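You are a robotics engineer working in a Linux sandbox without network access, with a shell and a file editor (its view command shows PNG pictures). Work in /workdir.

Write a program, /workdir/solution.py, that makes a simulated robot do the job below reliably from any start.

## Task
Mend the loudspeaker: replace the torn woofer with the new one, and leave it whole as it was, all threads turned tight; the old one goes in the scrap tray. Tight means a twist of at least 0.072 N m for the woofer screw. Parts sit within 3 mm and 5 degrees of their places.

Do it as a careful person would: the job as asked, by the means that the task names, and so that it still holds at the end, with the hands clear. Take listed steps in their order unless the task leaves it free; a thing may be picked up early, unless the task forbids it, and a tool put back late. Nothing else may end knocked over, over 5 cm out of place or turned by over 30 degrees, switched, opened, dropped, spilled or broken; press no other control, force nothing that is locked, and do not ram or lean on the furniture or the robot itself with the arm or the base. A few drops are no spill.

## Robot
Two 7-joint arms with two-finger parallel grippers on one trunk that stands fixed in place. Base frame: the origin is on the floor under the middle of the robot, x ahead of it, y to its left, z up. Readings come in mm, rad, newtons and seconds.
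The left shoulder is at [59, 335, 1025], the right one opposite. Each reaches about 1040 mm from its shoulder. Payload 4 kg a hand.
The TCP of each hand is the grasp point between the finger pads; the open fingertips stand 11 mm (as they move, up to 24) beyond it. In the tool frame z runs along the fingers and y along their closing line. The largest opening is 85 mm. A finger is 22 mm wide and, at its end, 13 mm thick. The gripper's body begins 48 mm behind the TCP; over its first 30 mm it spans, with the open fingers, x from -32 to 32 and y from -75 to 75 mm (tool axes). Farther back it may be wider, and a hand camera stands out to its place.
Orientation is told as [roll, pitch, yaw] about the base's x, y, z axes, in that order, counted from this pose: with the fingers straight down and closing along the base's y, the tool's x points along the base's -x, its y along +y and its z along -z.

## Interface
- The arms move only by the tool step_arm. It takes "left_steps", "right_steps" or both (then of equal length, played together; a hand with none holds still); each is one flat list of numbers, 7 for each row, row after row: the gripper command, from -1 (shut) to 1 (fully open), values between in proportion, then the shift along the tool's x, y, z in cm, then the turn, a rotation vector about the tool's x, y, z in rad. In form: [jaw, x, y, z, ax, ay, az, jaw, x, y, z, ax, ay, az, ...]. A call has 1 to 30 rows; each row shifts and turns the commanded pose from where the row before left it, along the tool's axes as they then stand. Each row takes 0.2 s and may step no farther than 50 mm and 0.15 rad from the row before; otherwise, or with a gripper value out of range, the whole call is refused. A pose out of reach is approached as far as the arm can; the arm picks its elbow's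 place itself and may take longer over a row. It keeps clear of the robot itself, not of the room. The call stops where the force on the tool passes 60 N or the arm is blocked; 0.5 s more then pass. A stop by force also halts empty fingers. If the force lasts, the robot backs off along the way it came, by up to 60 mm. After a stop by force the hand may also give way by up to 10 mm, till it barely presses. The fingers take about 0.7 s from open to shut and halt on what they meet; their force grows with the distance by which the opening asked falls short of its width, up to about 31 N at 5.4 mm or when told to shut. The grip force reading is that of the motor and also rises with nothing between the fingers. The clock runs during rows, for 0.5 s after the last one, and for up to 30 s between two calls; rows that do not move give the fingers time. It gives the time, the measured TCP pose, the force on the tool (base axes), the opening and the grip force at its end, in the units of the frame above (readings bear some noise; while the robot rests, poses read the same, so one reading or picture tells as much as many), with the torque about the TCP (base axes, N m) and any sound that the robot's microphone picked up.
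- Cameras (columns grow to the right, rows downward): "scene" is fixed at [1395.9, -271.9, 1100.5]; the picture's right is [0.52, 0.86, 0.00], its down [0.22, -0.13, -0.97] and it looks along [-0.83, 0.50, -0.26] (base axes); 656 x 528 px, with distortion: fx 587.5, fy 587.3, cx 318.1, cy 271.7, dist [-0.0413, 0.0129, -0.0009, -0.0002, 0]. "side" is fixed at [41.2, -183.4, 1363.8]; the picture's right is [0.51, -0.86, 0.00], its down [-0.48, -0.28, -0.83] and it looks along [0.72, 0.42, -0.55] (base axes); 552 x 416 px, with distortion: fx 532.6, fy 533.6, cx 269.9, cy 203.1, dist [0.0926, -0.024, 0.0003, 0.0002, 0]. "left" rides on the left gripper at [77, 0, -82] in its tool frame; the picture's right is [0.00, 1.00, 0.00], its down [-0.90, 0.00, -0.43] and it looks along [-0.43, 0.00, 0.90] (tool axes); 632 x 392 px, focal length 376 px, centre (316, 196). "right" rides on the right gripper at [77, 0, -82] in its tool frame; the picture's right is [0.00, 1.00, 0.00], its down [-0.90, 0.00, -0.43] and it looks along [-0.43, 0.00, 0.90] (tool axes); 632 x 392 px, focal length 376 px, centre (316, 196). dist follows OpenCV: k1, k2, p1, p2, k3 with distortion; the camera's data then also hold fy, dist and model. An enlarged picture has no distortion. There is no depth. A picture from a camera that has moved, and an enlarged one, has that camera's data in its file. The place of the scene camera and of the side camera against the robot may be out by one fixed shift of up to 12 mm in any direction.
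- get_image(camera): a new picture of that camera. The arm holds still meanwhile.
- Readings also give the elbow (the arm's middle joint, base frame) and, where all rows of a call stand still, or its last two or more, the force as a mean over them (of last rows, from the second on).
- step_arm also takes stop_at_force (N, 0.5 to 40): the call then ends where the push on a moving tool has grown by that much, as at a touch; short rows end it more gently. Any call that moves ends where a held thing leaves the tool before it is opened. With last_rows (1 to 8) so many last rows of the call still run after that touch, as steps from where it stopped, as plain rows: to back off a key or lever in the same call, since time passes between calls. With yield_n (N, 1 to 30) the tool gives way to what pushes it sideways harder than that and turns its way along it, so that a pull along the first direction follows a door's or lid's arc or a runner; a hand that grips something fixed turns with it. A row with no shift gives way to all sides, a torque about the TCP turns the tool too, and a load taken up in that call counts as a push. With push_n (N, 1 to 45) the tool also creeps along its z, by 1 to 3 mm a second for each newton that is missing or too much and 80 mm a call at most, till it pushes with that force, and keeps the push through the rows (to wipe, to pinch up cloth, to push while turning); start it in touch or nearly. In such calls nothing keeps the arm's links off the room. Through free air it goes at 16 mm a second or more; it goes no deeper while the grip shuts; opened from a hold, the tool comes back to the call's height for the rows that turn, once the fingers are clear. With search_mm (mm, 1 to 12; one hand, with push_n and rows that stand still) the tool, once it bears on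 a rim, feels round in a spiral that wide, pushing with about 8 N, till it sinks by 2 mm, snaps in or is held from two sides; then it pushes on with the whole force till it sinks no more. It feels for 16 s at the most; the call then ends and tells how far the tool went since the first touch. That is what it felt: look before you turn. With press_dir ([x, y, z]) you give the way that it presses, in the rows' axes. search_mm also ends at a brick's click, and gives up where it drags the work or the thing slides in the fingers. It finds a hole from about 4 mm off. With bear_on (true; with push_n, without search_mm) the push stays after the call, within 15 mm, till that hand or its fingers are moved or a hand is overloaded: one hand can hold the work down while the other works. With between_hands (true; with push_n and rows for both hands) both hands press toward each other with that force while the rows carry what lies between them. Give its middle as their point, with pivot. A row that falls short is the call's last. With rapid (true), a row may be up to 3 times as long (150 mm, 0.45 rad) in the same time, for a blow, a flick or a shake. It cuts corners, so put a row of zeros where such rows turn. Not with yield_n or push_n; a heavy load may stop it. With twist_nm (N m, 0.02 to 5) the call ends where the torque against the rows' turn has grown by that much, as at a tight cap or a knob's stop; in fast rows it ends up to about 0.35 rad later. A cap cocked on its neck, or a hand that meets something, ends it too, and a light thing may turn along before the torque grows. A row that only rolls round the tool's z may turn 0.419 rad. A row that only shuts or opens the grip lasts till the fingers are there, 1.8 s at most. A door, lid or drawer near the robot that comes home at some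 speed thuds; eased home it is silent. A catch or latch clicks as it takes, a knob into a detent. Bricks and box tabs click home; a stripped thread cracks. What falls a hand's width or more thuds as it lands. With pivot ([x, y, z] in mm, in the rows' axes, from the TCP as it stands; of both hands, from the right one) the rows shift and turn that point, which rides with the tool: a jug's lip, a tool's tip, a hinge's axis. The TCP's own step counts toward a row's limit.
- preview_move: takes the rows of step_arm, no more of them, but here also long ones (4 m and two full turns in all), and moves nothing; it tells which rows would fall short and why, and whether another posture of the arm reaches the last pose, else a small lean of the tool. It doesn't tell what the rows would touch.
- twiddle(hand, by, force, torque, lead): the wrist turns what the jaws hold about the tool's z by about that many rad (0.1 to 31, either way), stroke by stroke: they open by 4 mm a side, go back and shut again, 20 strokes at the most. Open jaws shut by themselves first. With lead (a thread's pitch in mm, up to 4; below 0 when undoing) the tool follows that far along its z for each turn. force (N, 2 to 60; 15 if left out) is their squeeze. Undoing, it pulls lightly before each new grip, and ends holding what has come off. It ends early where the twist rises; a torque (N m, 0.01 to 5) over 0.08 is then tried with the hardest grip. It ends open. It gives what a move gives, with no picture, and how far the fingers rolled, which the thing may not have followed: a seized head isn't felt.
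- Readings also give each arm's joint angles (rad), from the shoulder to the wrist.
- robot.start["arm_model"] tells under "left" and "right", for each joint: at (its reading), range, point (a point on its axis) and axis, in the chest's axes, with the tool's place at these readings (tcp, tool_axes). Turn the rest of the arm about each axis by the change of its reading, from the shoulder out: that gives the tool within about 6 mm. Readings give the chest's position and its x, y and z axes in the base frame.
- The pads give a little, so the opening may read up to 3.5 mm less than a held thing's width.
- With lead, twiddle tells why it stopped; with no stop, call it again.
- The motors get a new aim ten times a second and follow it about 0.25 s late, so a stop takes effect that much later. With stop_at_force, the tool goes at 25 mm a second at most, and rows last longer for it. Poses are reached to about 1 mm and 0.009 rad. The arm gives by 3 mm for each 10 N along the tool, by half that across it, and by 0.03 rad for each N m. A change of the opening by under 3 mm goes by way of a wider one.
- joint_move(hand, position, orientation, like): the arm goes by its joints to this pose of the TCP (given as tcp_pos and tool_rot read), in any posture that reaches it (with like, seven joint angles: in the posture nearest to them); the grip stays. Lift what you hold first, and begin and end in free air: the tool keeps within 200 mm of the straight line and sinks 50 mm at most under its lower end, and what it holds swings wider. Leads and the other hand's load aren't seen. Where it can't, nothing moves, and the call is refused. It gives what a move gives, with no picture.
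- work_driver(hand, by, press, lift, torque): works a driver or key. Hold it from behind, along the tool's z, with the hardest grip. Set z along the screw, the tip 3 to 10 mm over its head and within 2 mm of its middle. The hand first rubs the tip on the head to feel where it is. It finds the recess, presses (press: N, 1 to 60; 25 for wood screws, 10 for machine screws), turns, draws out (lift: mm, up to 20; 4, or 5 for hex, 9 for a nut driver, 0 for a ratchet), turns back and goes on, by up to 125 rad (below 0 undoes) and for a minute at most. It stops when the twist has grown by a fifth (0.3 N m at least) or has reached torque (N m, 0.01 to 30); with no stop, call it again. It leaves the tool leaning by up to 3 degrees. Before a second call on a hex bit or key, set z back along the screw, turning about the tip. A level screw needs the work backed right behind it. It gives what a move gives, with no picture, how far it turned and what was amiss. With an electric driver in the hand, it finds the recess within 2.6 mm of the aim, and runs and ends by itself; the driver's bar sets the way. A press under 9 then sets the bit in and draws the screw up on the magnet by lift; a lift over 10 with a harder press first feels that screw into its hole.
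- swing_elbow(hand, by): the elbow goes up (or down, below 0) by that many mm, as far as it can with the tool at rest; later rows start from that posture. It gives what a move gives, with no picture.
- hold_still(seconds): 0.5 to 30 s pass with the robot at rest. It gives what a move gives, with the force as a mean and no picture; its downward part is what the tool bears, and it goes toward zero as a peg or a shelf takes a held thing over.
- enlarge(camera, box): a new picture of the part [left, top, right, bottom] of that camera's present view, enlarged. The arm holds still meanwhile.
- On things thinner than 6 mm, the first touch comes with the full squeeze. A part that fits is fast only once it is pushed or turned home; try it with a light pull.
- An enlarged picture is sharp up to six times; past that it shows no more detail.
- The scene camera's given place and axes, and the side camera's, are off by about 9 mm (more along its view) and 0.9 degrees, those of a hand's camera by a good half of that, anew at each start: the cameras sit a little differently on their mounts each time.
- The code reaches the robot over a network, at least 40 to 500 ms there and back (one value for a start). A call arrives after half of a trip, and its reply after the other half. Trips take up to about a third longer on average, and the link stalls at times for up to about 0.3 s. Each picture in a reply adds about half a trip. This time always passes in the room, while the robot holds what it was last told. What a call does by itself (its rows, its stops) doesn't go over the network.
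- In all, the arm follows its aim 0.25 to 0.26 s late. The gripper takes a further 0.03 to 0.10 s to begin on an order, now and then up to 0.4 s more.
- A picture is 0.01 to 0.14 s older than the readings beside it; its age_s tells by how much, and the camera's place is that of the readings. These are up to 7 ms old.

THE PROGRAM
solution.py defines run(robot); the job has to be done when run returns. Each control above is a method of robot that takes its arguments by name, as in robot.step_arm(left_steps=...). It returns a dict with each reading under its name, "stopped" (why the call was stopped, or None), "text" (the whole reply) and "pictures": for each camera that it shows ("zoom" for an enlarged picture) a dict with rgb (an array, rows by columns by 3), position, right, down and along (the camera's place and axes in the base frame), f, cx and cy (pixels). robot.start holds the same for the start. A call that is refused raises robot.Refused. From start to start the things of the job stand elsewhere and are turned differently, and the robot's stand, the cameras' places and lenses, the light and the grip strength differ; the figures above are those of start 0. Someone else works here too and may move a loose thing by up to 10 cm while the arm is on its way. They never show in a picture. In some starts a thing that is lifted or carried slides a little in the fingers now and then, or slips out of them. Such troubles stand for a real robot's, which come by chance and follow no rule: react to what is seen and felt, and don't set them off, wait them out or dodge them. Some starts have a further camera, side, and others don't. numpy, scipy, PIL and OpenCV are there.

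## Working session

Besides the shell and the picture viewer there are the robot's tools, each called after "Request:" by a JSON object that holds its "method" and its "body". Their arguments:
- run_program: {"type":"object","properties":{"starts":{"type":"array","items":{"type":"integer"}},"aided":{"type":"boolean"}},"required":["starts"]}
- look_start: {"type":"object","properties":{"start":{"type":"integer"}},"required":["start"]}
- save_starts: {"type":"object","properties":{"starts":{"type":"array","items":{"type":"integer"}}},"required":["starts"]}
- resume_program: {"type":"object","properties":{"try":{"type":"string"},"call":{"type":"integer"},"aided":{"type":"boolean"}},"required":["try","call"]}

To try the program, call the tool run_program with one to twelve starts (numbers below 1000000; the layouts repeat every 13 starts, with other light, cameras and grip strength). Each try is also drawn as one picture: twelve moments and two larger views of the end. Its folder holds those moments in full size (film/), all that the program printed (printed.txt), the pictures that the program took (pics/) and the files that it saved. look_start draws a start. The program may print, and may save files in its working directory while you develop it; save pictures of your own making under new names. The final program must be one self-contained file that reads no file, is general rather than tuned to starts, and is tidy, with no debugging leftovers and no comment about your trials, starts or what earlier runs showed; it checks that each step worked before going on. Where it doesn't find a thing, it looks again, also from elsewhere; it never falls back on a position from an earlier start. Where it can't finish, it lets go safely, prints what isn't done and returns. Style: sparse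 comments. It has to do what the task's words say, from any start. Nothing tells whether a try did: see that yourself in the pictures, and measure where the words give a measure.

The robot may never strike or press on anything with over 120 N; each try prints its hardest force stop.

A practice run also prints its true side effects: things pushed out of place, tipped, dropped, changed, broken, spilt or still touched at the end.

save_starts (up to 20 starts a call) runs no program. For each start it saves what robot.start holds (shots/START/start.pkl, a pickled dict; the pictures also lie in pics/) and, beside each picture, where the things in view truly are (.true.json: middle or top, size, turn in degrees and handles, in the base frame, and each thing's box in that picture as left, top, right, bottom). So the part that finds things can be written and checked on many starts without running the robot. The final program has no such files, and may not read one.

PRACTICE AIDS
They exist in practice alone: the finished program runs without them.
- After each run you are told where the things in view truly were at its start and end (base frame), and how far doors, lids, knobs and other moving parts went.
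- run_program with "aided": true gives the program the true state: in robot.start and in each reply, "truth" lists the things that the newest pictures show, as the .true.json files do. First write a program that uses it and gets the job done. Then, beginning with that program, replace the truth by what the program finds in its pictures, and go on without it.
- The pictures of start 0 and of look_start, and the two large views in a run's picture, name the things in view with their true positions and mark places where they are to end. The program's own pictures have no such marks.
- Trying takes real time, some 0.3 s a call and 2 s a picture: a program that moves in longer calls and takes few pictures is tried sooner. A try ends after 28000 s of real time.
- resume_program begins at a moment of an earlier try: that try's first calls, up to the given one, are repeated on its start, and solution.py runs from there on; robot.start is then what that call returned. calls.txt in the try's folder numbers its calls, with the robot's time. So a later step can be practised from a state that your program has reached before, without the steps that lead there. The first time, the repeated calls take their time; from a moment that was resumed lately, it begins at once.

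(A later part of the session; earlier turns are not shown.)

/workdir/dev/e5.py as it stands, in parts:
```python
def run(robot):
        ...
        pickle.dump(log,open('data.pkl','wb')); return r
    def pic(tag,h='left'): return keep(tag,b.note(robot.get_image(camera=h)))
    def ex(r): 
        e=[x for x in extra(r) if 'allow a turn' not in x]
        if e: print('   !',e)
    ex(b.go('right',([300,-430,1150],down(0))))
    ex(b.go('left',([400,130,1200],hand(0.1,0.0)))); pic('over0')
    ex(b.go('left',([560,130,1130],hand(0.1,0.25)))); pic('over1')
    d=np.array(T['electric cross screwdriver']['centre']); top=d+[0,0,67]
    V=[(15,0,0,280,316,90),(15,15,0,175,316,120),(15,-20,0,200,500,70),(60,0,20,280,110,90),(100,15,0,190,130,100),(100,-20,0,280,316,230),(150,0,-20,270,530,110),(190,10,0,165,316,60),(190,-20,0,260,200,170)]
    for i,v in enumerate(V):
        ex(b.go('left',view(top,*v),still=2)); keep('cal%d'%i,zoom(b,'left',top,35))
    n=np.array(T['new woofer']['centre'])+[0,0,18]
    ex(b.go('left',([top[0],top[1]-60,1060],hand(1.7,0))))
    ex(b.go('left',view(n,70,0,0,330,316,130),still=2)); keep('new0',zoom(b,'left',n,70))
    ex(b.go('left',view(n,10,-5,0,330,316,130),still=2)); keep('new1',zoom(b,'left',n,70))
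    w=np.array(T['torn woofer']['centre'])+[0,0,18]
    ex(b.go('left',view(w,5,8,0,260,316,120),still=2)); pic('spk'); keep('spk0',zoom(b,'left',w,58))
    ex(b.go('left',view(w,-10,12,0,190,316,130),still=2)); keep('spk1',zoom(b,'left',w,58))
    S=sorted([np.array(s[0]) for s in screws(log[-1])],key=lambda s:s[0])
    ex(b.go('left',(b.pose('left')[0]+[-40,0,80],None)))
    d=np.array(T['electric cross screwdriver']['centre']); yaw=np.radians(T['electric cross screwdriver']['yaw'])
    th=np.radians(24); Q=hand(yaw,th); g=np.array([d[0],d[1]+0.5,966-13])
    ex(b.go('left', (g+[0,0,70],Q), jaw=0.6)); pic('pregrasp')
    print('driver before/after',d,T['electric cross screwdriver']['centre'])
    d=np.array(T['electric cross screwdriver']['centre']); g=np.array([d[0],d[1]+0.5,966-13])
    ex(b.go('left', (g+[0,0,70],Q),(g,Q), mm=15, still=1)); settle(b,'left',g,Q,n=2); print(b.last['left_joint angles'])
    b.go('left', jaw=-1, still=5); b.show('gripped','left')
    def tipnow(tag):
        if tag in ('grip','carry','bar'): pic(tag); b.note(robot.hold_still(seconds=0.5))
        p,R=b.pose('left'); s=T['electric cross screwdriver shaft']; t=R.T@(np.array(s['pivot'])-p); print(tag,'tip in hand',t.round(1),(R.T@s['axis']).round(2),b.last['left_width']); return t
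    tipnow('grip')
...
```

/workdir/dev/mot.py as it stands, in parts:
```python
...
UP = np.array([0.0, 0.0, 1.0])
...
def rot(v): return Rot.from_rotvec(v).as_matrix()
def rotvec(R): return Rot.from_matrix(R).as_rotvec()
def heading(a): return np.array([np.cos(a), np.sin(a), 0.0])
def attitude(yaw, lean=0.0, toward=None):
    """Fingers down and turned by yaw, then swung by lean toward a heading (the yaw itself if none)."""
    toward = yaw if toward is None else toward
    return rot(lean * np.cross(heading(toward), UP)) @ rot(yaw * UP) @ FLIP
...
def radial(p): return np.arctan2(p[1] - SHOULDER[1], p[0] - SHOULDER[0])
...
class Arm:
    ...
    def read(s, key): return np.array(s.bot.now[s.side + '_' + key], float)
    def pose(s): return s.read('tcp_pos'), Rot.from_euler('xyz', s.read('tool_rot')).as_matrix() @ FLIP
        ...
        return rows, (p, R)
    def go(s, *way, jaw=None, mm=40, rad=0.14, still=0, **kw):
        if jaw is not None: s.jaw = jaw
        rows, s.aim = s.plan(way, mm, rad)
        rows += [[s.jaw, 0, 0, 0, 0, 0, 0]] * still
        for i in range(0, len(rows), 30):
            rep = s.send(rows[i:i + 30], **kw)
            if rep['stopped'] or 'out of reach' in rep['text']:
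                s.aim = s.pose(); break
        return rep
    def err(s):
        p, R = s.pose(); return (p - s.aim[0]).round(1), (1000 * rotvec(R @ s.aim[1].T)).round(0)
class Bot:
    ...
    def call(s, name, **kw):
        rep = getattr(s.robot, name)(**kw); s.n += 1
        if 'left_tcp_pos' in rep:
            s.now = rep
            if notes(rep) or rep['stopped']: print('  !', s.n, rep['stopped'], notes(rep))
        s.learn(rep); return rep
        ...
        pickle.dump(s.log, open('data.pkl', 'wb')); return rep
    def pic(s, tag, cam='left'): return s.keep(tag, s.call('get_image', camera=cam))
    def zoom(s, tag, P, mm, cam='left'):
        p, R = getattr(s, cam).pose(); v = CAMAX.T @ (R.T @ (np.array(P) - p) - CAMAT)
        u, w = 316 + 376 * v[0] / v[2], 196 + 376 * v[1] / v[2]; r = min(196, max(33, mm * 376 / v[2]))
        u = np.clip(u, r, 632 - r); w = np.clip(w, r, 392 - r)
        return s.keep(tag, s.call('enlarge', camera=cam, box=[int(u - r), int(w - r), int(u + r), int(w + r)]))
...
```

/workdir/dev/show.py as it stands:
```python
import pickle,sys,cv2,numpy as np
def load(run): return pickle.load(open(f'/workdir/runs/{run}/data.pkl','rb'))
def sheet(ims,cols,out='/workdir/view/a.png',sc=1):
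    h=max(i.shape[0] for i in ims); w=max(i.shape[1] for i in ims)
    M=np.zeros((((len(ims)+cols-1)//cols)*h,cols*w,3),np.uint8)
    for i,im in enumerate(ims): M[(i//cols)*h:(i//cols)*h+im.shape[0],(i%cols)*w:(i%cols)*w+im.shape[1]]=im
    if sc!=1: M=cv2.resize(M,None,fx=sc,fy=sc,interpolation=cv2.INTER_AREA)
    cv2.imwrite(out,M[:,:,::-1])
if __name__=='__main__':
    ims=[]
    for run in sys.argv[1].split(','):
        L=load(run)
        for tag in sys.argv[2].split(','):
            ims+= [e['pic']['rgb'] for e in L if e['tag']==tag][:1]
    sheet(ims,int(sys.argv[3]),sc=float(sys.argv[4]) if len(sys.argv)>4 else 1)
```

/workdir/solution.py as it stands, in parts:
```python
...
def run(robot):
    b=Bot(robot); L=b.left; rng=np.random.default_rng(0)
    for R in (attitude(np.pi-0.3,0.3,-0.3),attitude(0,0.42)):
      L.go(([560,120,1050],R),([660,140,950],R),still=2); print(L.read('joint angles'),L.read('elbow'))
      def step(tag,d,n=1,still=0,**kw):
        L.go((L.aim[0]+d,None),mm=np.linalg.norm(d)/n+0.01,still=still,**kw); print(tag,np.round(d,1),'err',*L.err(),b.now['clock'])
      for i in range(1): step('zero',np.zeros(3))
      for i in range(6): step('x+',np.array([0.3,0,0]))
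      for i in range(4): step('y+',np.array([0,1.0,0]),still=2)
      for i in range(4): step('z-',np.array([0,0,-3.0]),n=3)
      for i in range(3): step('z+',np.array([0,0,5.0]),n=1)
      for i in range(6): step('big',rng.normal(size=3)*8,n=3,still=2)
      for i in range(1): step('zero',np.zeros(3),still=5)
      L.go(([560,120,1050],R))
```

```bash
cd /workdir; python3 - <<'E'
s=open('dev/mot.py').read()
s=s.replace('''    def go(s, *way, jaw=None, mm=40, rad=0.14, still=0, **kw):''','''    def go(s, *way, jaw=None, mm=40, rad=0.14, still=0, free=True, **kw):''')
s=s.replace('''                s.aim = s.pose(); break
        return rep
''','''                s.aim = s.pose(); return rep
        if free and not kw:
            (p, R), (q, Q) = s.aim, s.pose(); e = rotvec(Q @ R.T)
            k = 1.0 if np.linalg.norm(q - p) > 2.5 or np.linalg.norm(e) > 0.015 else 0.3
            s.aim = p + k * (q - p), rot(k * e) @ R
        return rep
    def at(s, point):
        p, R = s.pose(); return p + R @ point
    def put(s, target, R, point=np.zeros(3), tol=0.5, tries=4, mm=15):
        for i in range(tries):
            s.go((target - R @ point, R), mm=mm, still=1)
            e = s.at(point) - target
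            if np.hypot(e[0], e[1]) < tol and abs(e[2]) < 2 * tol: break
        return e
    def shift(s, d, **kw): return s.go((s.aim[0] + d, None), **kw)
    def grip(s, width, still=1): return s.go(jaw=width / 42.5 - 1, still=still, free=False)
    def press(s, force, rows, **kw):
        rep = s.go(still=rows, push_n=force, press_dir=[float(v) for v in s.pose()[1].T @ -UP], **kw)
        s.aim = s.pose()[0], s.aim[1]
        return rep
''')
open('dev/mot.py','w').write(s)
E
cat > dev/job.py <<'E'
LEAN = np.radians(24)
DRV, BLK, NEW, OLD, SPK = 'electric cross screwdriver', 'tool block', 'new woofer', 'torn woofer', 'spare loudspeaker'
def tip_in_hand(b, tag):
    b.pic(tag); p, R = b.left.pose(); s = b.T[DRV + ' shaft']
    t = R.T @ (np.array(s['pivot']) - p); print(tag, 'tip', t.round(1), (R.T @ s['axis']).round(2), b.left.read('width')); return t
def info(b, tag):
    L = b.left; print(tag, b.n, b.now['clock'], L.read('tcp_pos'), 'F', L.read('force'), 'w', L.read('width'), 'el', L.read('elbow'), 'q', L.read('joint angles').round(2))
def take_driver(b):
    L = b.left; d = np.array(b.T[DRV]['centre']); yaw = np.radians(b.T[DRV]['yaw'])
    R = attitude(yaw + np.pi, LEAN); g = np.array([d[0], d[1], 953.])
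    L.go((g + [0, 0, 70], R), jaw=0.6, still=1); b.pic('pregrasp'); info(b, 'pregrasp')
    d = np.array(b.T[DRV]['centre']); g = np.array([d[0], d[1], 953.])
    L.go((g + [0, 0, 70], R)); L.put(g, R, tol=0.8, tries=2); L.grip(0, 5); info(b, 'gripped'); tip_in_hand(b, 'grip')
    L.shift([0, 0, 85], mm=15); info(b, 'lifted'); return tip_in_hand(b, 'lift')
def stow_driver(b):
    L = b.left; tip = tip_in_hand(b, 'stow')
    c = np.array(b.T[BLK]['centre']); yaw = np.radians(b.T[BLK]['yaw']); hole = c - 42 * heading(yaw); hole[2] = 810
    R = attitude(yaw + np.pi, LEAN)
    L.go((hole + [0, 0, 90] - R @ tip, R)); info(b, 'above'); tip = tip_in_hand(b, 'stow')
    L.put(hole + [0, 0, 5], R, tip)
    L.shift([0, 0, -75], mm=5, stop_at_force=3); info(b, 'in'); print(L.at(tip))
    L.grip(65, 4); L.shift([0, 0, 70]); b.pic('stowed'); print(b.T[DRV]['centre'], b.T[DRV]['tilt'], b.T[BLK]['centre'])
def spots(b):
    c = np.array(b.T[SPK]['centre']); y = np.radians(b.T[SPK]['yaw']); Q = rot(y * UP)
    return [c * [1, 1, 0] + Q @ [39 * i, -40 + 39 * j, 871] for i, j in ((-1, 1), (-1, -1), (1, -1), (1, 1))]
def poke(b, tip, yaw):
    L, Rt = b.left, b.right; h = np.radians(110); R = attitude(yaw + h - np.pi / 2, LEAN)
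    c = np.array([340, 0, 875.])
    L.go((c + [0, 0, 20] - R @ tip, R), (c - R @ tip, R), still=1); info(b, 'poke'); tip = tip_in_hand(b, 'poke')
    bar = L.at(tip) + [0, 0, 102 - 5]; H = attitude(h - np.pi, np.radians(80), h); u = heading(h); end = np.array([0, 0, 22.])
    Rt.go((bar - 130 * u - H @ end, H), jaw=-1); Rt.put(bar - 42 * u, H, end, tries=1); b.pic('bar', 'right'); print(Rt.read('joint angles'), Rt.read('elbow'))
    for i in range(8):
        Rt.shift(3 * u, still=3, free=False); b.call('get_image', camera='right') if i in (3, 5, 7) else None
        f = Rt.read('force') @ u
        print('   ', ((bar - Rt.at(end)) @ u).round(1), f.round(1), (L.read('force') @ u).round(1), b.T['way bar']['now'])
        if f < -7: break
    Rt.shift(-30 * u); b.pic('bar', 'right'); print(b.T['way bar']['now'])
    Rt.go((bar - 130 * u - H @ end, H), ([300, -430, 1150], attitude(-0.6)))
    tip_in_hand(b, 'poked')
def undo(b):
    L = b.left
    for i in range(4):
        s = spots(b)[i]; R = attitude(radial(s) + 0.5, LEAN)
        if i == 0: tip = tip_in_hand(b, 'carry'); L.go((L.at(tip) * [1, 1, 0] + [0, 0, 950] - L.aim[1] @ tip, None))
        L.go((s + [0, 0, 80 if i == 0 else 40] - R @ tip, R), still=1); tip = tip_in_hand(b, 'over'); s = spots(b)[i]
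        L.put(s + [0, 0, 8], R, tip, tol=0.7); info(b, 'at')
        for F, n in ((3, 8), (14, 20), (14, 15)):
            L.press(F, n); print('   tip', (L.at(tip) - s).round(1), L.read('force'), L.read('torque'))
        L.shift([0, 0, 45], mm=10)
    L.shift([0, 0, 45]); b.pic('undone'); print([t['centre'] for t in b.screws])
E
cat > dev/e7.py <<'E'
def run(robot):
    b=Bot(robot); L=b.left
    b.right.go(([300,-430,1150],attitude(-0.6)))
    L.go(([400,130,1200],attitude(0.1))); b.pic('over0')
    take_driver(b); undo(b)
    tip=tip_in_hand(b,'x'); poke(b,tip,0); poke(b,tip,np.pi)
    L.shift([0,0,30]); stow_driver(b)
E
cat dev/mot.py dev/job.py dev/e7.py > solution.py
```

```text
(no output)
```

Request:
{"method": "run_program", "body": {"starts": [0], "aided": true}}

```text
start 0: the program ran to its end; ended at 169 s after 103 calls; force stops 0; side effects: none; picture: runs/013_start0/film.png
truly, at the start (base frame, mm): spare loudspeaker middle [666.0, 184.0, 806.0], turned 2.0 degrees; new woofer middle [462.0, 99.0, 773.0], turned -99.0 degrees; woofer screw middle [630.0, 104.0, 867.0], turned 2.0 degrees; woofer screw middle [627.0, 182.0, 867.0], turned 2.0 degrees; woofer screw middle [708.0, 106.0, 867.0], turned 2.0 degrees; woofer screw middle [705.0, 184.0, 867.0], turned 2.0 degrees; torn woofer middle [667.0, 144.0, 853.0], turned 2.0 degrees; scrap tray top [885.0, 125.0, 744.0], turned 0.0 degrees; electric cross screwdriver middle [426.0, 289.0, 899.0], turned -8.0 degrees; cross screwdriver middle [509.0, 276.0, 841.0], turned -8.0 degrees; way bar (green end pushed in: it drives in; red: o middle [427.0, 293.0, 848.0], slid to -5.0 (shut -5.0, open 5.0); electric cross screwdriver shaft middle [426.0, 288.0, 795.0],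 turned to -0.0 degrees (shut 0.0, open 360.0); tool block middle [468.0, 282.0, 775.0], turned -8.0 degrees
truly, at the end (base frame, mm): spare loudspeaker middle [666.0, 184.0, 806.0], turned 2.0 degrees; new woofer middle [462.0, 99.0, 773.0], turned -99.0 degrees; woofer screw middle [630.0, 104.0, 872.0], turned 56.0 degrees; woofer screw middle [627.0, 182.0, 872.0], turned 32.0 degrees; woofer screw middle [708.0, 107.0, 872.0], turned -17.0 degrees; woofer screw middle [705.0, 184.0, 872.0], turned 44.0 degrees; torn woofer middle [667.0, 144.0, 853.0], turned 2.0 degrees; scrap tray top [885.0, 125.0, 744.0], turned 0.0 degrees; electric cross screwdriver middle [425.0, 290.0, 899.0], turned -8.0 degrees; way bar (green end pushed in: it drives in; red: o middle [426.0, 294.0, 848.0], slid to -5.0 (shut -5.0, open 5.0); cross screwdriver middle [509.0, 276.0, 841.0], turned -8.0 degrees; electric cross screwdriver shaft middle [425.0, 288.0, 795.0], turned to 21718.8 degrees (shut 0.0, open 360.0); tool block middle [468.0, 282.0, 775.0], turned -8.0 degrees; leaflet middle [777.0, 476.0, 873.0], turned 5.0 degrees
truly, parts that move: way bar (green end pushed in: it drives in; red: o slides from -5 (shut) to 5 (open) mm: -5 at the start, -5 to 5 on the way, -5 at the end; electric cross screwdriver shaft turns from 0 (shut) to 360 (open) degrees: -0 at the start, -0 to 21719 on the way, 21718.8 at the end
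 0.01 -0.03]
   tip [ 1.8 -0.5  6.4] [-0.4  0.4 11.5] [ 0.05  0.15 -0.01]
   tip [ 1.8 -0.5  6.4] [-1.3  0.1 12. ] [ 0.06  0.2  -0.01]
over tip [ 85.2   1.6 188. ] [-0.41 -0.01 -0.91] 41.9
at 43 79.1 [ 706.2  182.9 1084.5] F [ 0.   0.4 -3.3] w 41.9 el [ 307.5  297.9 1364.4] q [ 0.16  0.64 -0.38  0.96  0.52  1.27  2.36]
   tip [-0.5 -0.1  2.1] [-0.5  0.1  2.1] [-0.07 -0.06  0.01]
   tip [-0.1  0.   5.9] [ 0.  -0.2 11.3] [ 0.02  0.11 -0.04]
   tip [-0.1 -0.1  5.9] [-1.2  0.2  9.8] [ 0.05  0.11 -0.02]
[[630.0, 104.0, 872.0], [627.0, 182.0, 872.0], [708.0, 107.0, 872.0], [705.0, 184.0, 872.0]]
x tip [ 85.1   1.8 186.9] [-0.41 -0.01 -0.91] 41.9
poke 51 95.9 [ 343.9   -3.3 1078.2] F [-0.4  0.  -4.4] w 41.9 el [ 149.2  253.  1428.9] q [ 0.77  0.3  -0.52  1.53  0.57  1.41  1.41]
poke tip [ 85.3   2.4 187.8] [-0.41 -0.01 -0.91] 41.9
[-0.241  0.822 -0.286  1.99  -1.063  1.363  2.73 ] [ 356.5 -408.8 1313.8]
    39.2 0.2 -0.1 -5.0
    36.1 -0.5 1.3 -4.9
    33.3 -3.3 3.3 -4.4
  ! 59 None ['heard: click']
    29.0 -0.2 0.4 5.0
    26.2 -2.1 0.8 5.0
    24.7 -3.3 2.3 5.0
    23.4 -4.7 4.4 5.0
    20.8 -6.2 7.4 5.0
5.0
poked tip [ 85.    1.8 188.2] [-0.42 -0.01 -0.91] 41.9
poke 72 128.1 [ 337.7    4.1 1082.9] F [ 1.   0.5 -3.2] w 41.9 el [ 202.5  236.5 1408.7] q [ 0.61  0.42 -0.02  1.29 -0.34  1.66 -0.96]
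poke tip [ 85.2   1.  188.6] [-0.42 -0.01 -0.91] 41.9
[-0.243  0.808 -0.3    1.993 -1.066  1.356  2.716] [ 353.  -407.2 1318.5]
    37.3 -0.7 0.0 5.0
    34.6 -0.4 0.6 5.0
    31.9 -2.5 1.5 4.7
    30.2 -3.2 2.9 4.5
  ! 82 None ['heard: click']
    25.6 0.1 -0.5 -5.0
    23.0 0.2 -0.4 -5.0
    21.4 -3.0 2.7 -5.0
    19.2 -4.8 5.2 -5.0
-5.0
poked tip [ 86.    1.4 188. ] [-0.41 -0.01 -0.91] 41.9
stow tip [ 84.5   1.7 188.4] [-0.41 -0.01 -0.91] 41.9
above 94 156.9 [ 426.7  290.2 1107.4] F [ 0.1  0.6 -3.2] w 41.9 el [ 243.7  315.1 1402.7] q [0.12 0.44 0.01 1.17 0.01 1.95 0.03]
stow tip [ 85.1   2.1 188. ] [-0.41 -0.   -0.91] 41.9
  ! 100 stopped in row 15 (left hand): the force on the tool changed by as much as was asked; the commanded pose now lies on the row's line, as far along as the tool got ["stopped in row 15 (left hand): the force on the tool changed by as much as was asked; the commanded pose now lies on the row's line, as far along as the tool got"]
in 100 166.1 [424.1 290.  952.3] F [ 0.5  0.  -3.8] w 41.9 el [ 273.3  303.9 1388.3] q [ 0.14  0.54  0.04  1.54 -0.01  1.48  0.05]
[425.64023381 285.94633013 745.94185153]
[425.0, 290.0, 899.0] 1 [468.0, 282.0, 775.0]
```

```bash
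cd /workdir; cat >> dev/job.py <<'E'
def where(b): return [(t['centre'], t['tilt']) for t in b.screws]
def holes(t, z):
    c = np.array(t['centre']); Q = rot(np.radians(t['yaw']) * UP)
    return [c * [1, 1, 0] + Q @ [39 * i, 39 * j, z] for i, j in ((-1, 1), (-1, -1), (1, -1), (1, 1))]
def pick_screw(b, s, top=9.0, lean=np.radians(17)):
    L = b.left; R = attitude(radial(s) + 0.5, lean)
    pad = np.array([5.0, 0, 18.0]); head = s + [0, 0, top - 2]
    L.go((head + [0, 0, 30] - R @ pad, R), jaw=24 / 42.5 - 1, still=1); b.zoom('prescrew', head, 25)
    L.put(head, R, pad, tol=0.7, tries=3); L.grip(0, 4); p, R = L.pose(); info(b, 'screw gripped')
    tip = R.T @ (s + [0, 0, top - 16] - p)
    L.shift([0, 0, 25], mm=8); b.zoom('screw', L.at(tip), 20); p, R = L.pose()
    t = min(b.screws, key=lambda t: np.linalg.norm(t['centre'] - L.at(tip))); print('   screw', (t['centre'] - L.at(tip)).round(1), t['tilt'])
    return tip
def drop_screw(b, h, tip, off, lean=np.radians(17)):
    L = b.left; R = attitude(radial(h) + 0.5, lean)
    L.go((L.aim[0] * [1, 1, 0] + [0, 0, 960], None), (h * [1, 1, 0] + [0, 0, 930] - R @ tip, R), (h + [0, 0, 20] - R @ tip, R))
    e = L.put(h + [off, 0, 2], R, tip, tol=0.4); b.zoom('over hole', h, 20)
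    L.shift([0, 0, -9], mm=1.5, stop_at_force=1.5); print('   in', (L.at(tip) - h).round(1), L.read('force')); b.zoom('in hole', h, 20)
    L.grip(24, 3); L.shift([0, 0, 40], mm=10); b.zoom('dropped', h, 20)
    t = min(b.screws, key=lambda t: np.linalg.norm(t['centre'] - h)); print('   screw', (t['centre'] - h).round(1), t['tilt'], b.T[NEW]['centre'], b.T[NEW]['tilt'])
    L.go((L.aim[0] * [1, 1, 0] + [0, 0, 960], None))
E
cat > dev/e8.py <<'E'
def run(robot):
    b=Bot(robot); L=b.left
    L.go(([480,120,1100],attitude(0.1,0.1))); b.pic('over')
    S=spots(b); H=holes(b.T[NEW],791)
    for s,h,off in zip(S,H,(0,1.0,1.8,-2.5)):
        L.go((s+[0,0,110],attitude(radial(s)+0.5,0.3)))
        tip=pick_screw(b,s); drop_screw(b,h,tip,off)
    L.go(([480,120,1100],attitude(0.1,0.1))); b.pic('over'); print(where(b))
E
cat dev/mot.py dev/job.py dev/e8.py > solution.py
```

```text
(no output)
```

Request:
{"method": "resume_program", "body": {"try": "013_start0", "call": 103, "aided": true}}

```text
start 0: the program ran to its end; ended at 264 s after 82 calls; force stops 0; side effects: none; picture: runs/014_start0/film.png
truly, at the start (base frame, mm): spare loudspeaker middle [666.0, 184.0, 806.0], turned 2.0 degrees; new woofer middle [462.0, 99.0, 773.0], turned -99.0 degrees; woofer screw middle [630.0, 104.0, 867.0], turned 2.0 degrees; woofer screw middle [627.0, 182.0, 867.0], turned 2.0 degrees; woofer screw middle [708.0, 106.0, 867.0], turned 2.0 degrees; woofer screw middle [705.0, 184.0, 867.0], turned 2.0 degrees; torn woofer middle [667.0, 144.0, 853.0], turned 2.0 degrees; scrap tray top [885.0, 125.0, 744.0], turned 0.0 degrees; electric cross screwdriver middle [426.0, 289.0, 899.0], turned -8.0 degrees; cross screwdriver middle [509.0, 276.0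, 841.0], turned -8.0 degrees; way bar (green end pushed in: it drives in; red: o middle [427.0, 293.0, 848.0], slid to -5.0 (shut -5.0, open 5.0); electric cross screwdriver shaft middle [426.0, 288.0, 795.0], turned to -0.0 degrees (shut 0.0, open 360.0); tool block middle [468.0, 282.0, 775.0], turned -8.0 degrees
truly, at the end (base frame, mm): spare loudspeaker middle [666.0, 184.0, 806.0], turned 2.0 degrees; new woofer middle [453.0, 92.0, 773.0], turned -100.0 degrees; woofer screw middle [430.0, 143.0, 799.0], turned 135.0 degrees; woofer screw middle [509.0, 139.0, 795.0], turned 166.0 degrees; woofer screw middle [420.0, 68.0, 787.0], turned 31.0 degrees; woofer screw middle [492.0, 54.0, 799.0], turned 61.0 degrees; torn woofer middle [667.0, 144.0, 853.0], turned 2.0 degrees; scrap tray top [885.0, 125.0, 744.0], turned 0.0 degrees; cross screwdriver middle [514.0, 279.0, 841.0], turned -5.0 degrees; way bar (green end pushed in: it drives in; red: o middle [441.0, 163.0, 771.0], slid to -5.0 (shut -5.0, open 5.0); electric cross screwdriver middle [490.0, 150.0, 768.0], turned 78.0 degrees; electric cross screwdriver shaft middle [388.0, 171.0, 768.0], turned to 25220.8 degrees (shut 0.0, open 360.0); tool block middle [471.0, 281.0, 775.0], turned -5.0 degrees
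truly, parts that move: way bar (green end pushed in: it drives in; red: o slides from -5 (shut) to 5 (open) mm: -5 at the start, -5 to 5 on the way, -5 at the end; electric cross screwdriver shaft turns from 0 (shut) to 360 (open) degrees: -0 at the start, -0 to 25220.8 on the way, 25220.8 at the end
screw gripped 9 180.0 [626.2 181.9 897.4] F [ 0.6 -1.8  3.2] w 8.6 el [ 316.2  313.5 1361.5] q [ 0.09  0.66 -0.42  1.53  0.61  0.83  2.13]
   screw [-0.   0.   8.2] 1
  ! 15 None ['heard: thud']
  ! 18 stopped in row 5 (left hand): the force on the tool changed by as much as was asked; the commanded pose now lies on the row's line, as far along as the tool got ["stopped in row 5 (left hand): the force on the tool changed by as much as was asked; the commanded pose now lies on the row's line, as far along as the tool got"]
   in [ 1.4  0.3 -0.8] [ 0.4 -0.3 -0.3]
   screw [2.4 7.6 5. ] 47 [453.0, 92.0, 773.0] 0
screw gripped 28 200.9 [629.5 103.7 897.2] F [-0.5  0.   3.6] w 8.6 el [ 334.5  282.3 1337.1] q [ 0.2   0.73 -0.46  1.41  0.63  0.9   2.15]
   screw [ 0.2 -0.5  8. ] 0
  ! 37 stopped in row 3 (left hand): the force on the tool changed by as much as was asked; the commanded pose now lies on the row's line, as far along as the tool got ["stopped in row 3 (left hand): the force on the tool changed by as much as was asked; the commanded pose now lies on the row's line, as far along as the tool got"]
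   in [ 0.7 -1.   0.4] [-0.4  0.5  0.3]
   screw [ 0.4 -0.6  8. ] 0 [453.0, 92.0, 773.0] 0
screw gripped 47 224.1 [707.5 106.5 897.4] F [-0.5 -0.2  0.7] w 9.1 el [ 378.5  269.5 1288.5] q [ 0.2   0.89 -0.46  1.08  0.62  1.04  2.25]
   screw [-0.8  0.3  7.2] 0
   in [ 3.2  0.6 -6.8] [0.2 0.  0. ]
   screw [ 2.6  1.4 -4. ] 0 [453.0, 92.0, 773.0] 0
screw gripped 66 246.8 [704.4 184.1 897.2] F [ 0.2  1.  -0.6] w 8.9 el [ 369.8  313.3 1312.3] q [ 0.08  0.83 -0.45  1.21  0.61  0.98  2.22]
   screw [-0.4  0.   7.5] 0
  ! 75 stopped in row 4 (left hand): the force on the tool changed by as much as was asked; the commanded pose now lies on the row's line, as far along as the tool got ["stopped in row 4 (left hand): the force on the tool changed by as much as was asked; the commanded pose now lies on the row's line, as far along as the tool got"]
   in [-2.4 -0.1 -0.3] [-0.9  0.   0.3]
   screw [-2.4 -0.4  8. ] 0 [453.0, 92.0, 773.0] 0
[([430.0, 143.0, 799.0], 0), ([509.0, 139.0, 795.0], 37), ([420.0, 68.0, 787.0], 0), ([492.0, 54.0, 799.0], 0)]
```

```bash
cd /workdir; python3 - <<'E'
import sys; sys.path.insert(0,'dev')
from show import *
L=load('014_start0'); print([e['tag'] for e in L])
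sheet([L[i]['pic']['rgb'] for i in (0,1,2,3,4,5,13,14,15,18,19,21)],4,sc=0.75)
E
```

```text
['over', 'prescrew', 'screw', 'over hole', 'in hole', 'dropped', 'prescrew', 'screw', 'over hole', 'in hole', 'dropped', 'prescrew', 'screw', 'over hole', 'in hole', 'dropped', 'prescrew', 'screw', 'over hole', 'in hole', 'dropped', 'over']
```

View /workdir/view/a.png

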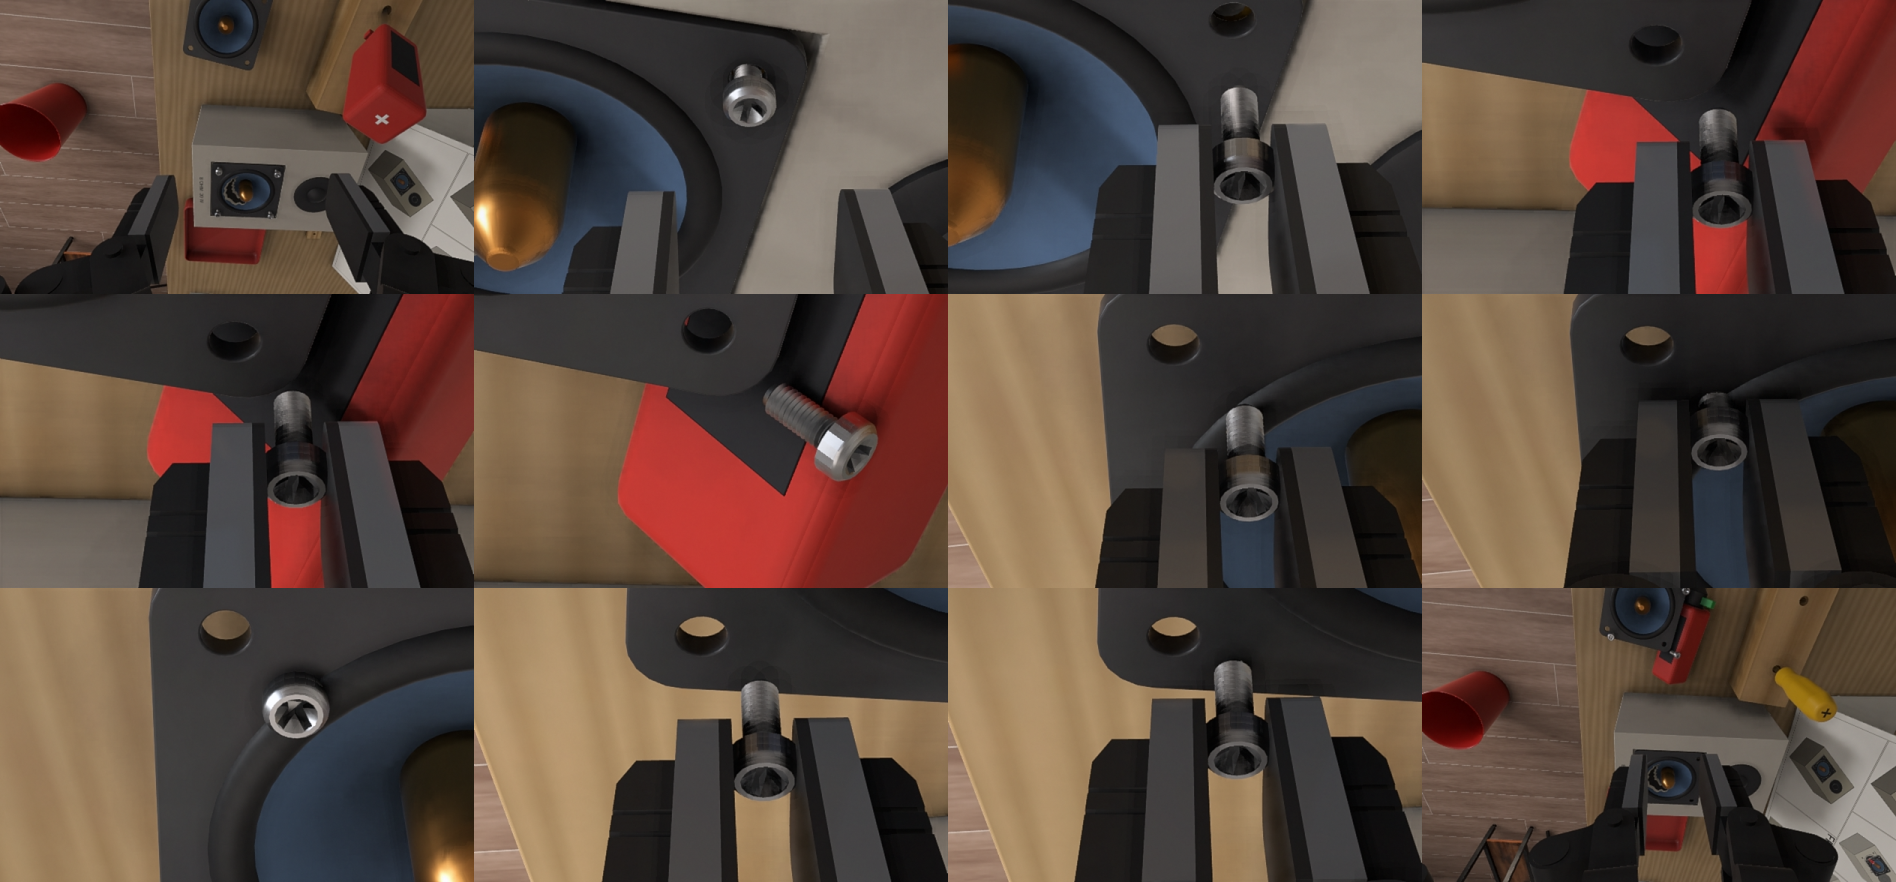

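View /workdir/runs/014_start0/film.png

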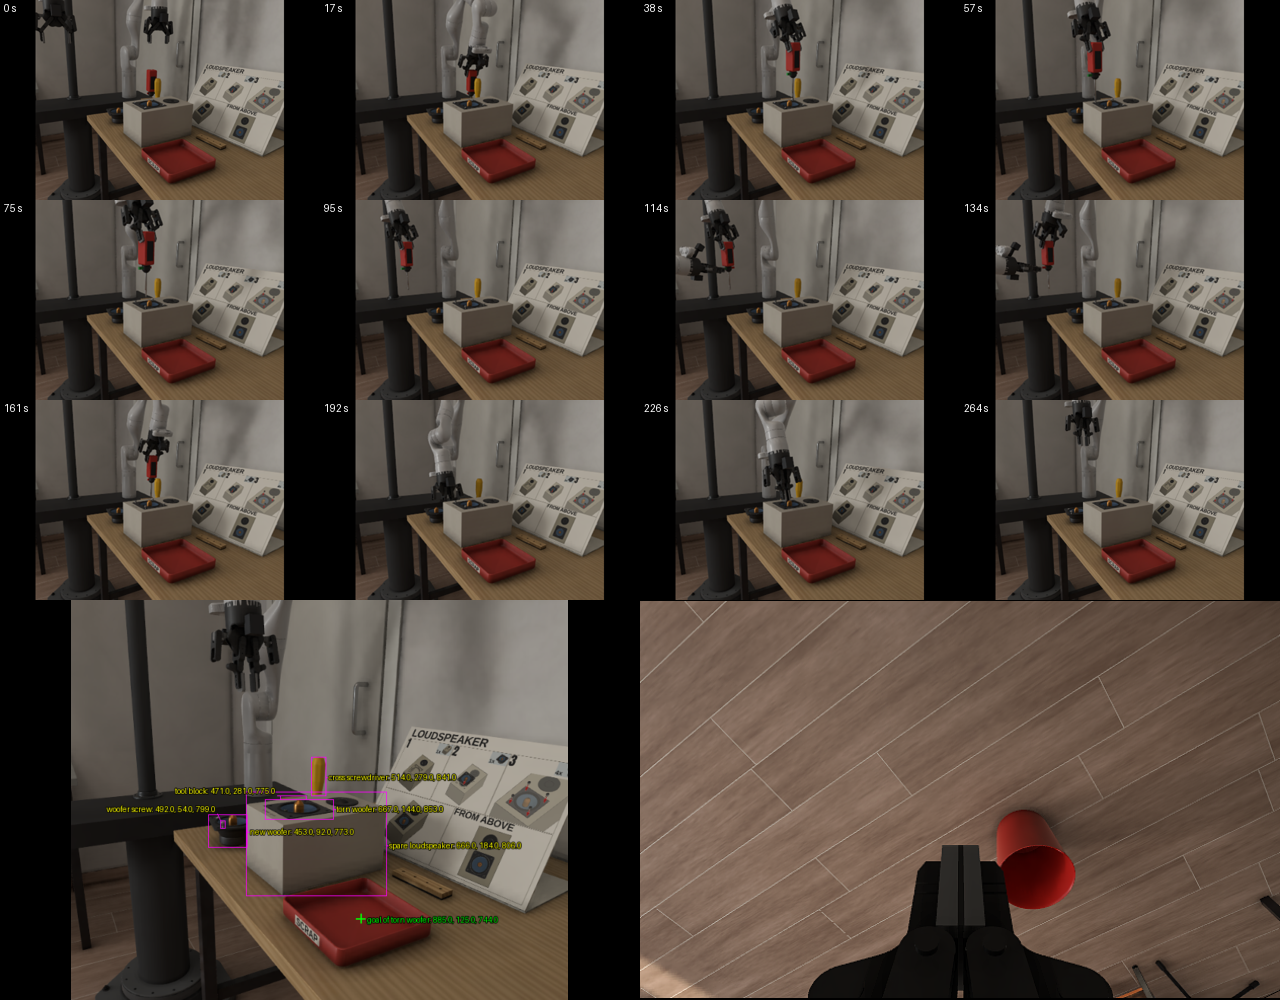

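```bash
cd /workdir; cat >> dev/job.py <<'E'
def near(b, s):
    t = min(b.screws, key=lambda t: np.linalg.norm(t['centre'] - s)); return (t['centre'] - s).round(1), t['tilt']
def take_woofer(b, c, R, z):
    L = b.left; pad = np.array([0, 0, 12.0]); g = np.array([c[0], c[1], z + 7.0])
    L.go((g + [0, 0, 60] - R @ pad, R), jaw=34 / 42.5 - 1, still=1); b.pic('preplug')
    L.put(g, R, pad, tol=0.8, tries=2); info(b, 'at plug'); L.grip(0, 4); info(b, 'plug'); b.pic('plug')
    p, R = L.pose(); return R.T @ (np.array([c[0], c[1], z]) - p)
E
cat > dev/e9.py <<'E'
def run(robot):
    b=Bot(robot); L=b.left
    b.right.go(([300,-430,1150],attitude(-0.6)))
    L.go(([400,130,1200],attitude(0.1))); b.pic('over0')
    take_driver(b); undo(b); stow_driver(b)
    L.go(([480,120,1100],attitude(0.1,0.1))); b.pic('over')
    for k,s in enumerate(spots(b)):
        L.go((s+[0,0,110],attitude(radial(s)+0.5,0.3))); b.pic('s'); s=np.array(min(b.screws,key=lambda t:np.linalg.norm(t['centre']-s))['centre'])*[1,1,0]+[0,0,871]
        tip=pick_screw(b,s); R=L.aim[1]; d=heading(k*np.pi/2+0.4)
        for off in (0,0.6,1.2,1.8,2.5):
            e=L.put(s+off*d+[0,0,2],R,tip,tol=0.4); r=L.shift([0,0,-11],mm=1.5,stop_at_force=2)
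            print('  try',off,e.round(1),'->',(L.at(tip)-s).round(1),L.read('force'))
            if off==2.5:
                if k<2: r=L.press(6,5,search_mm=4); print('  search',(L.at(tip)-s).round(1),L.read('force')); b.zoom('searched',s,20); print(near(b,s))
                else: L.shift([0,0,12]); L.aim=L.pose(); L.put(s+0.9*d+[0,0,2],R,tip,tol=0.4); L.shift([0,0,-5],mm=1.5,stop_at_force=2); print('  shallow',(L.at(tip)-s).round(1))
            else: L.shift([0,0,11]); L.aim=L.pose()
        L.grip(24,3); L.shift([0,0,40],mm=10); b.zoom('dropped',s,20); print('  left',near(b,s))
    w=np.array(b.T[OLD]['centre']); a=radial(w); R=attitude(a+np.pi,np.radians(15),a)
    L.go((w+[0,0,150],R)); b.pic('w'); w=np.array(b.T[OLD]['centre']); S=spots(b)
    c=take_woofer(b,w,R,871); p0=L.aim[0]
    L.shift([0,0,70],mm=8,still=2); info(b,'up'); b.pic('up'); b.pic('up','scene'); print(b.T[OLD]['centre'],b.T[OLD]['tilt'],where(b))
    for off in ([0,0,0],[1,0,0],[0,-1,0],[-1,1,0]):
        L.go((p0+off+[0,0,15],None),mm=10); L.shift([0,0,-17],mm=2,stop_at_force=4); info(b,'down'); b.pic('down'); b.pic('down','scene'); print(b.T[OLD]['centre'],b.T[OLD]['tilt'],[near(b,s) for s in S])
        if off[1]!=1: L.shift([0,0,17],mm=8)
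    L.grip(34,3); L.shift([0,0,80]); b.pic('end'); print(b.T[OLD]['centre'],b.T[OLD]['tilt'],[near(b,s) for s in S])
E
sed -i "s/if notes(rep) or rep\['stopped'\]: print('  !', s.n, rep\['stopped'\], notes(rep))/m = [l[:230] for l in notes(rep) if 'changed by as much' not in l]\n            if m: print('  !', s.n, m)/" dev/mot.py
cat dev/mot.py dev/job.py dev/e9.py > solution.py; python3 -c "import solution"
```

```text
(no output)
```

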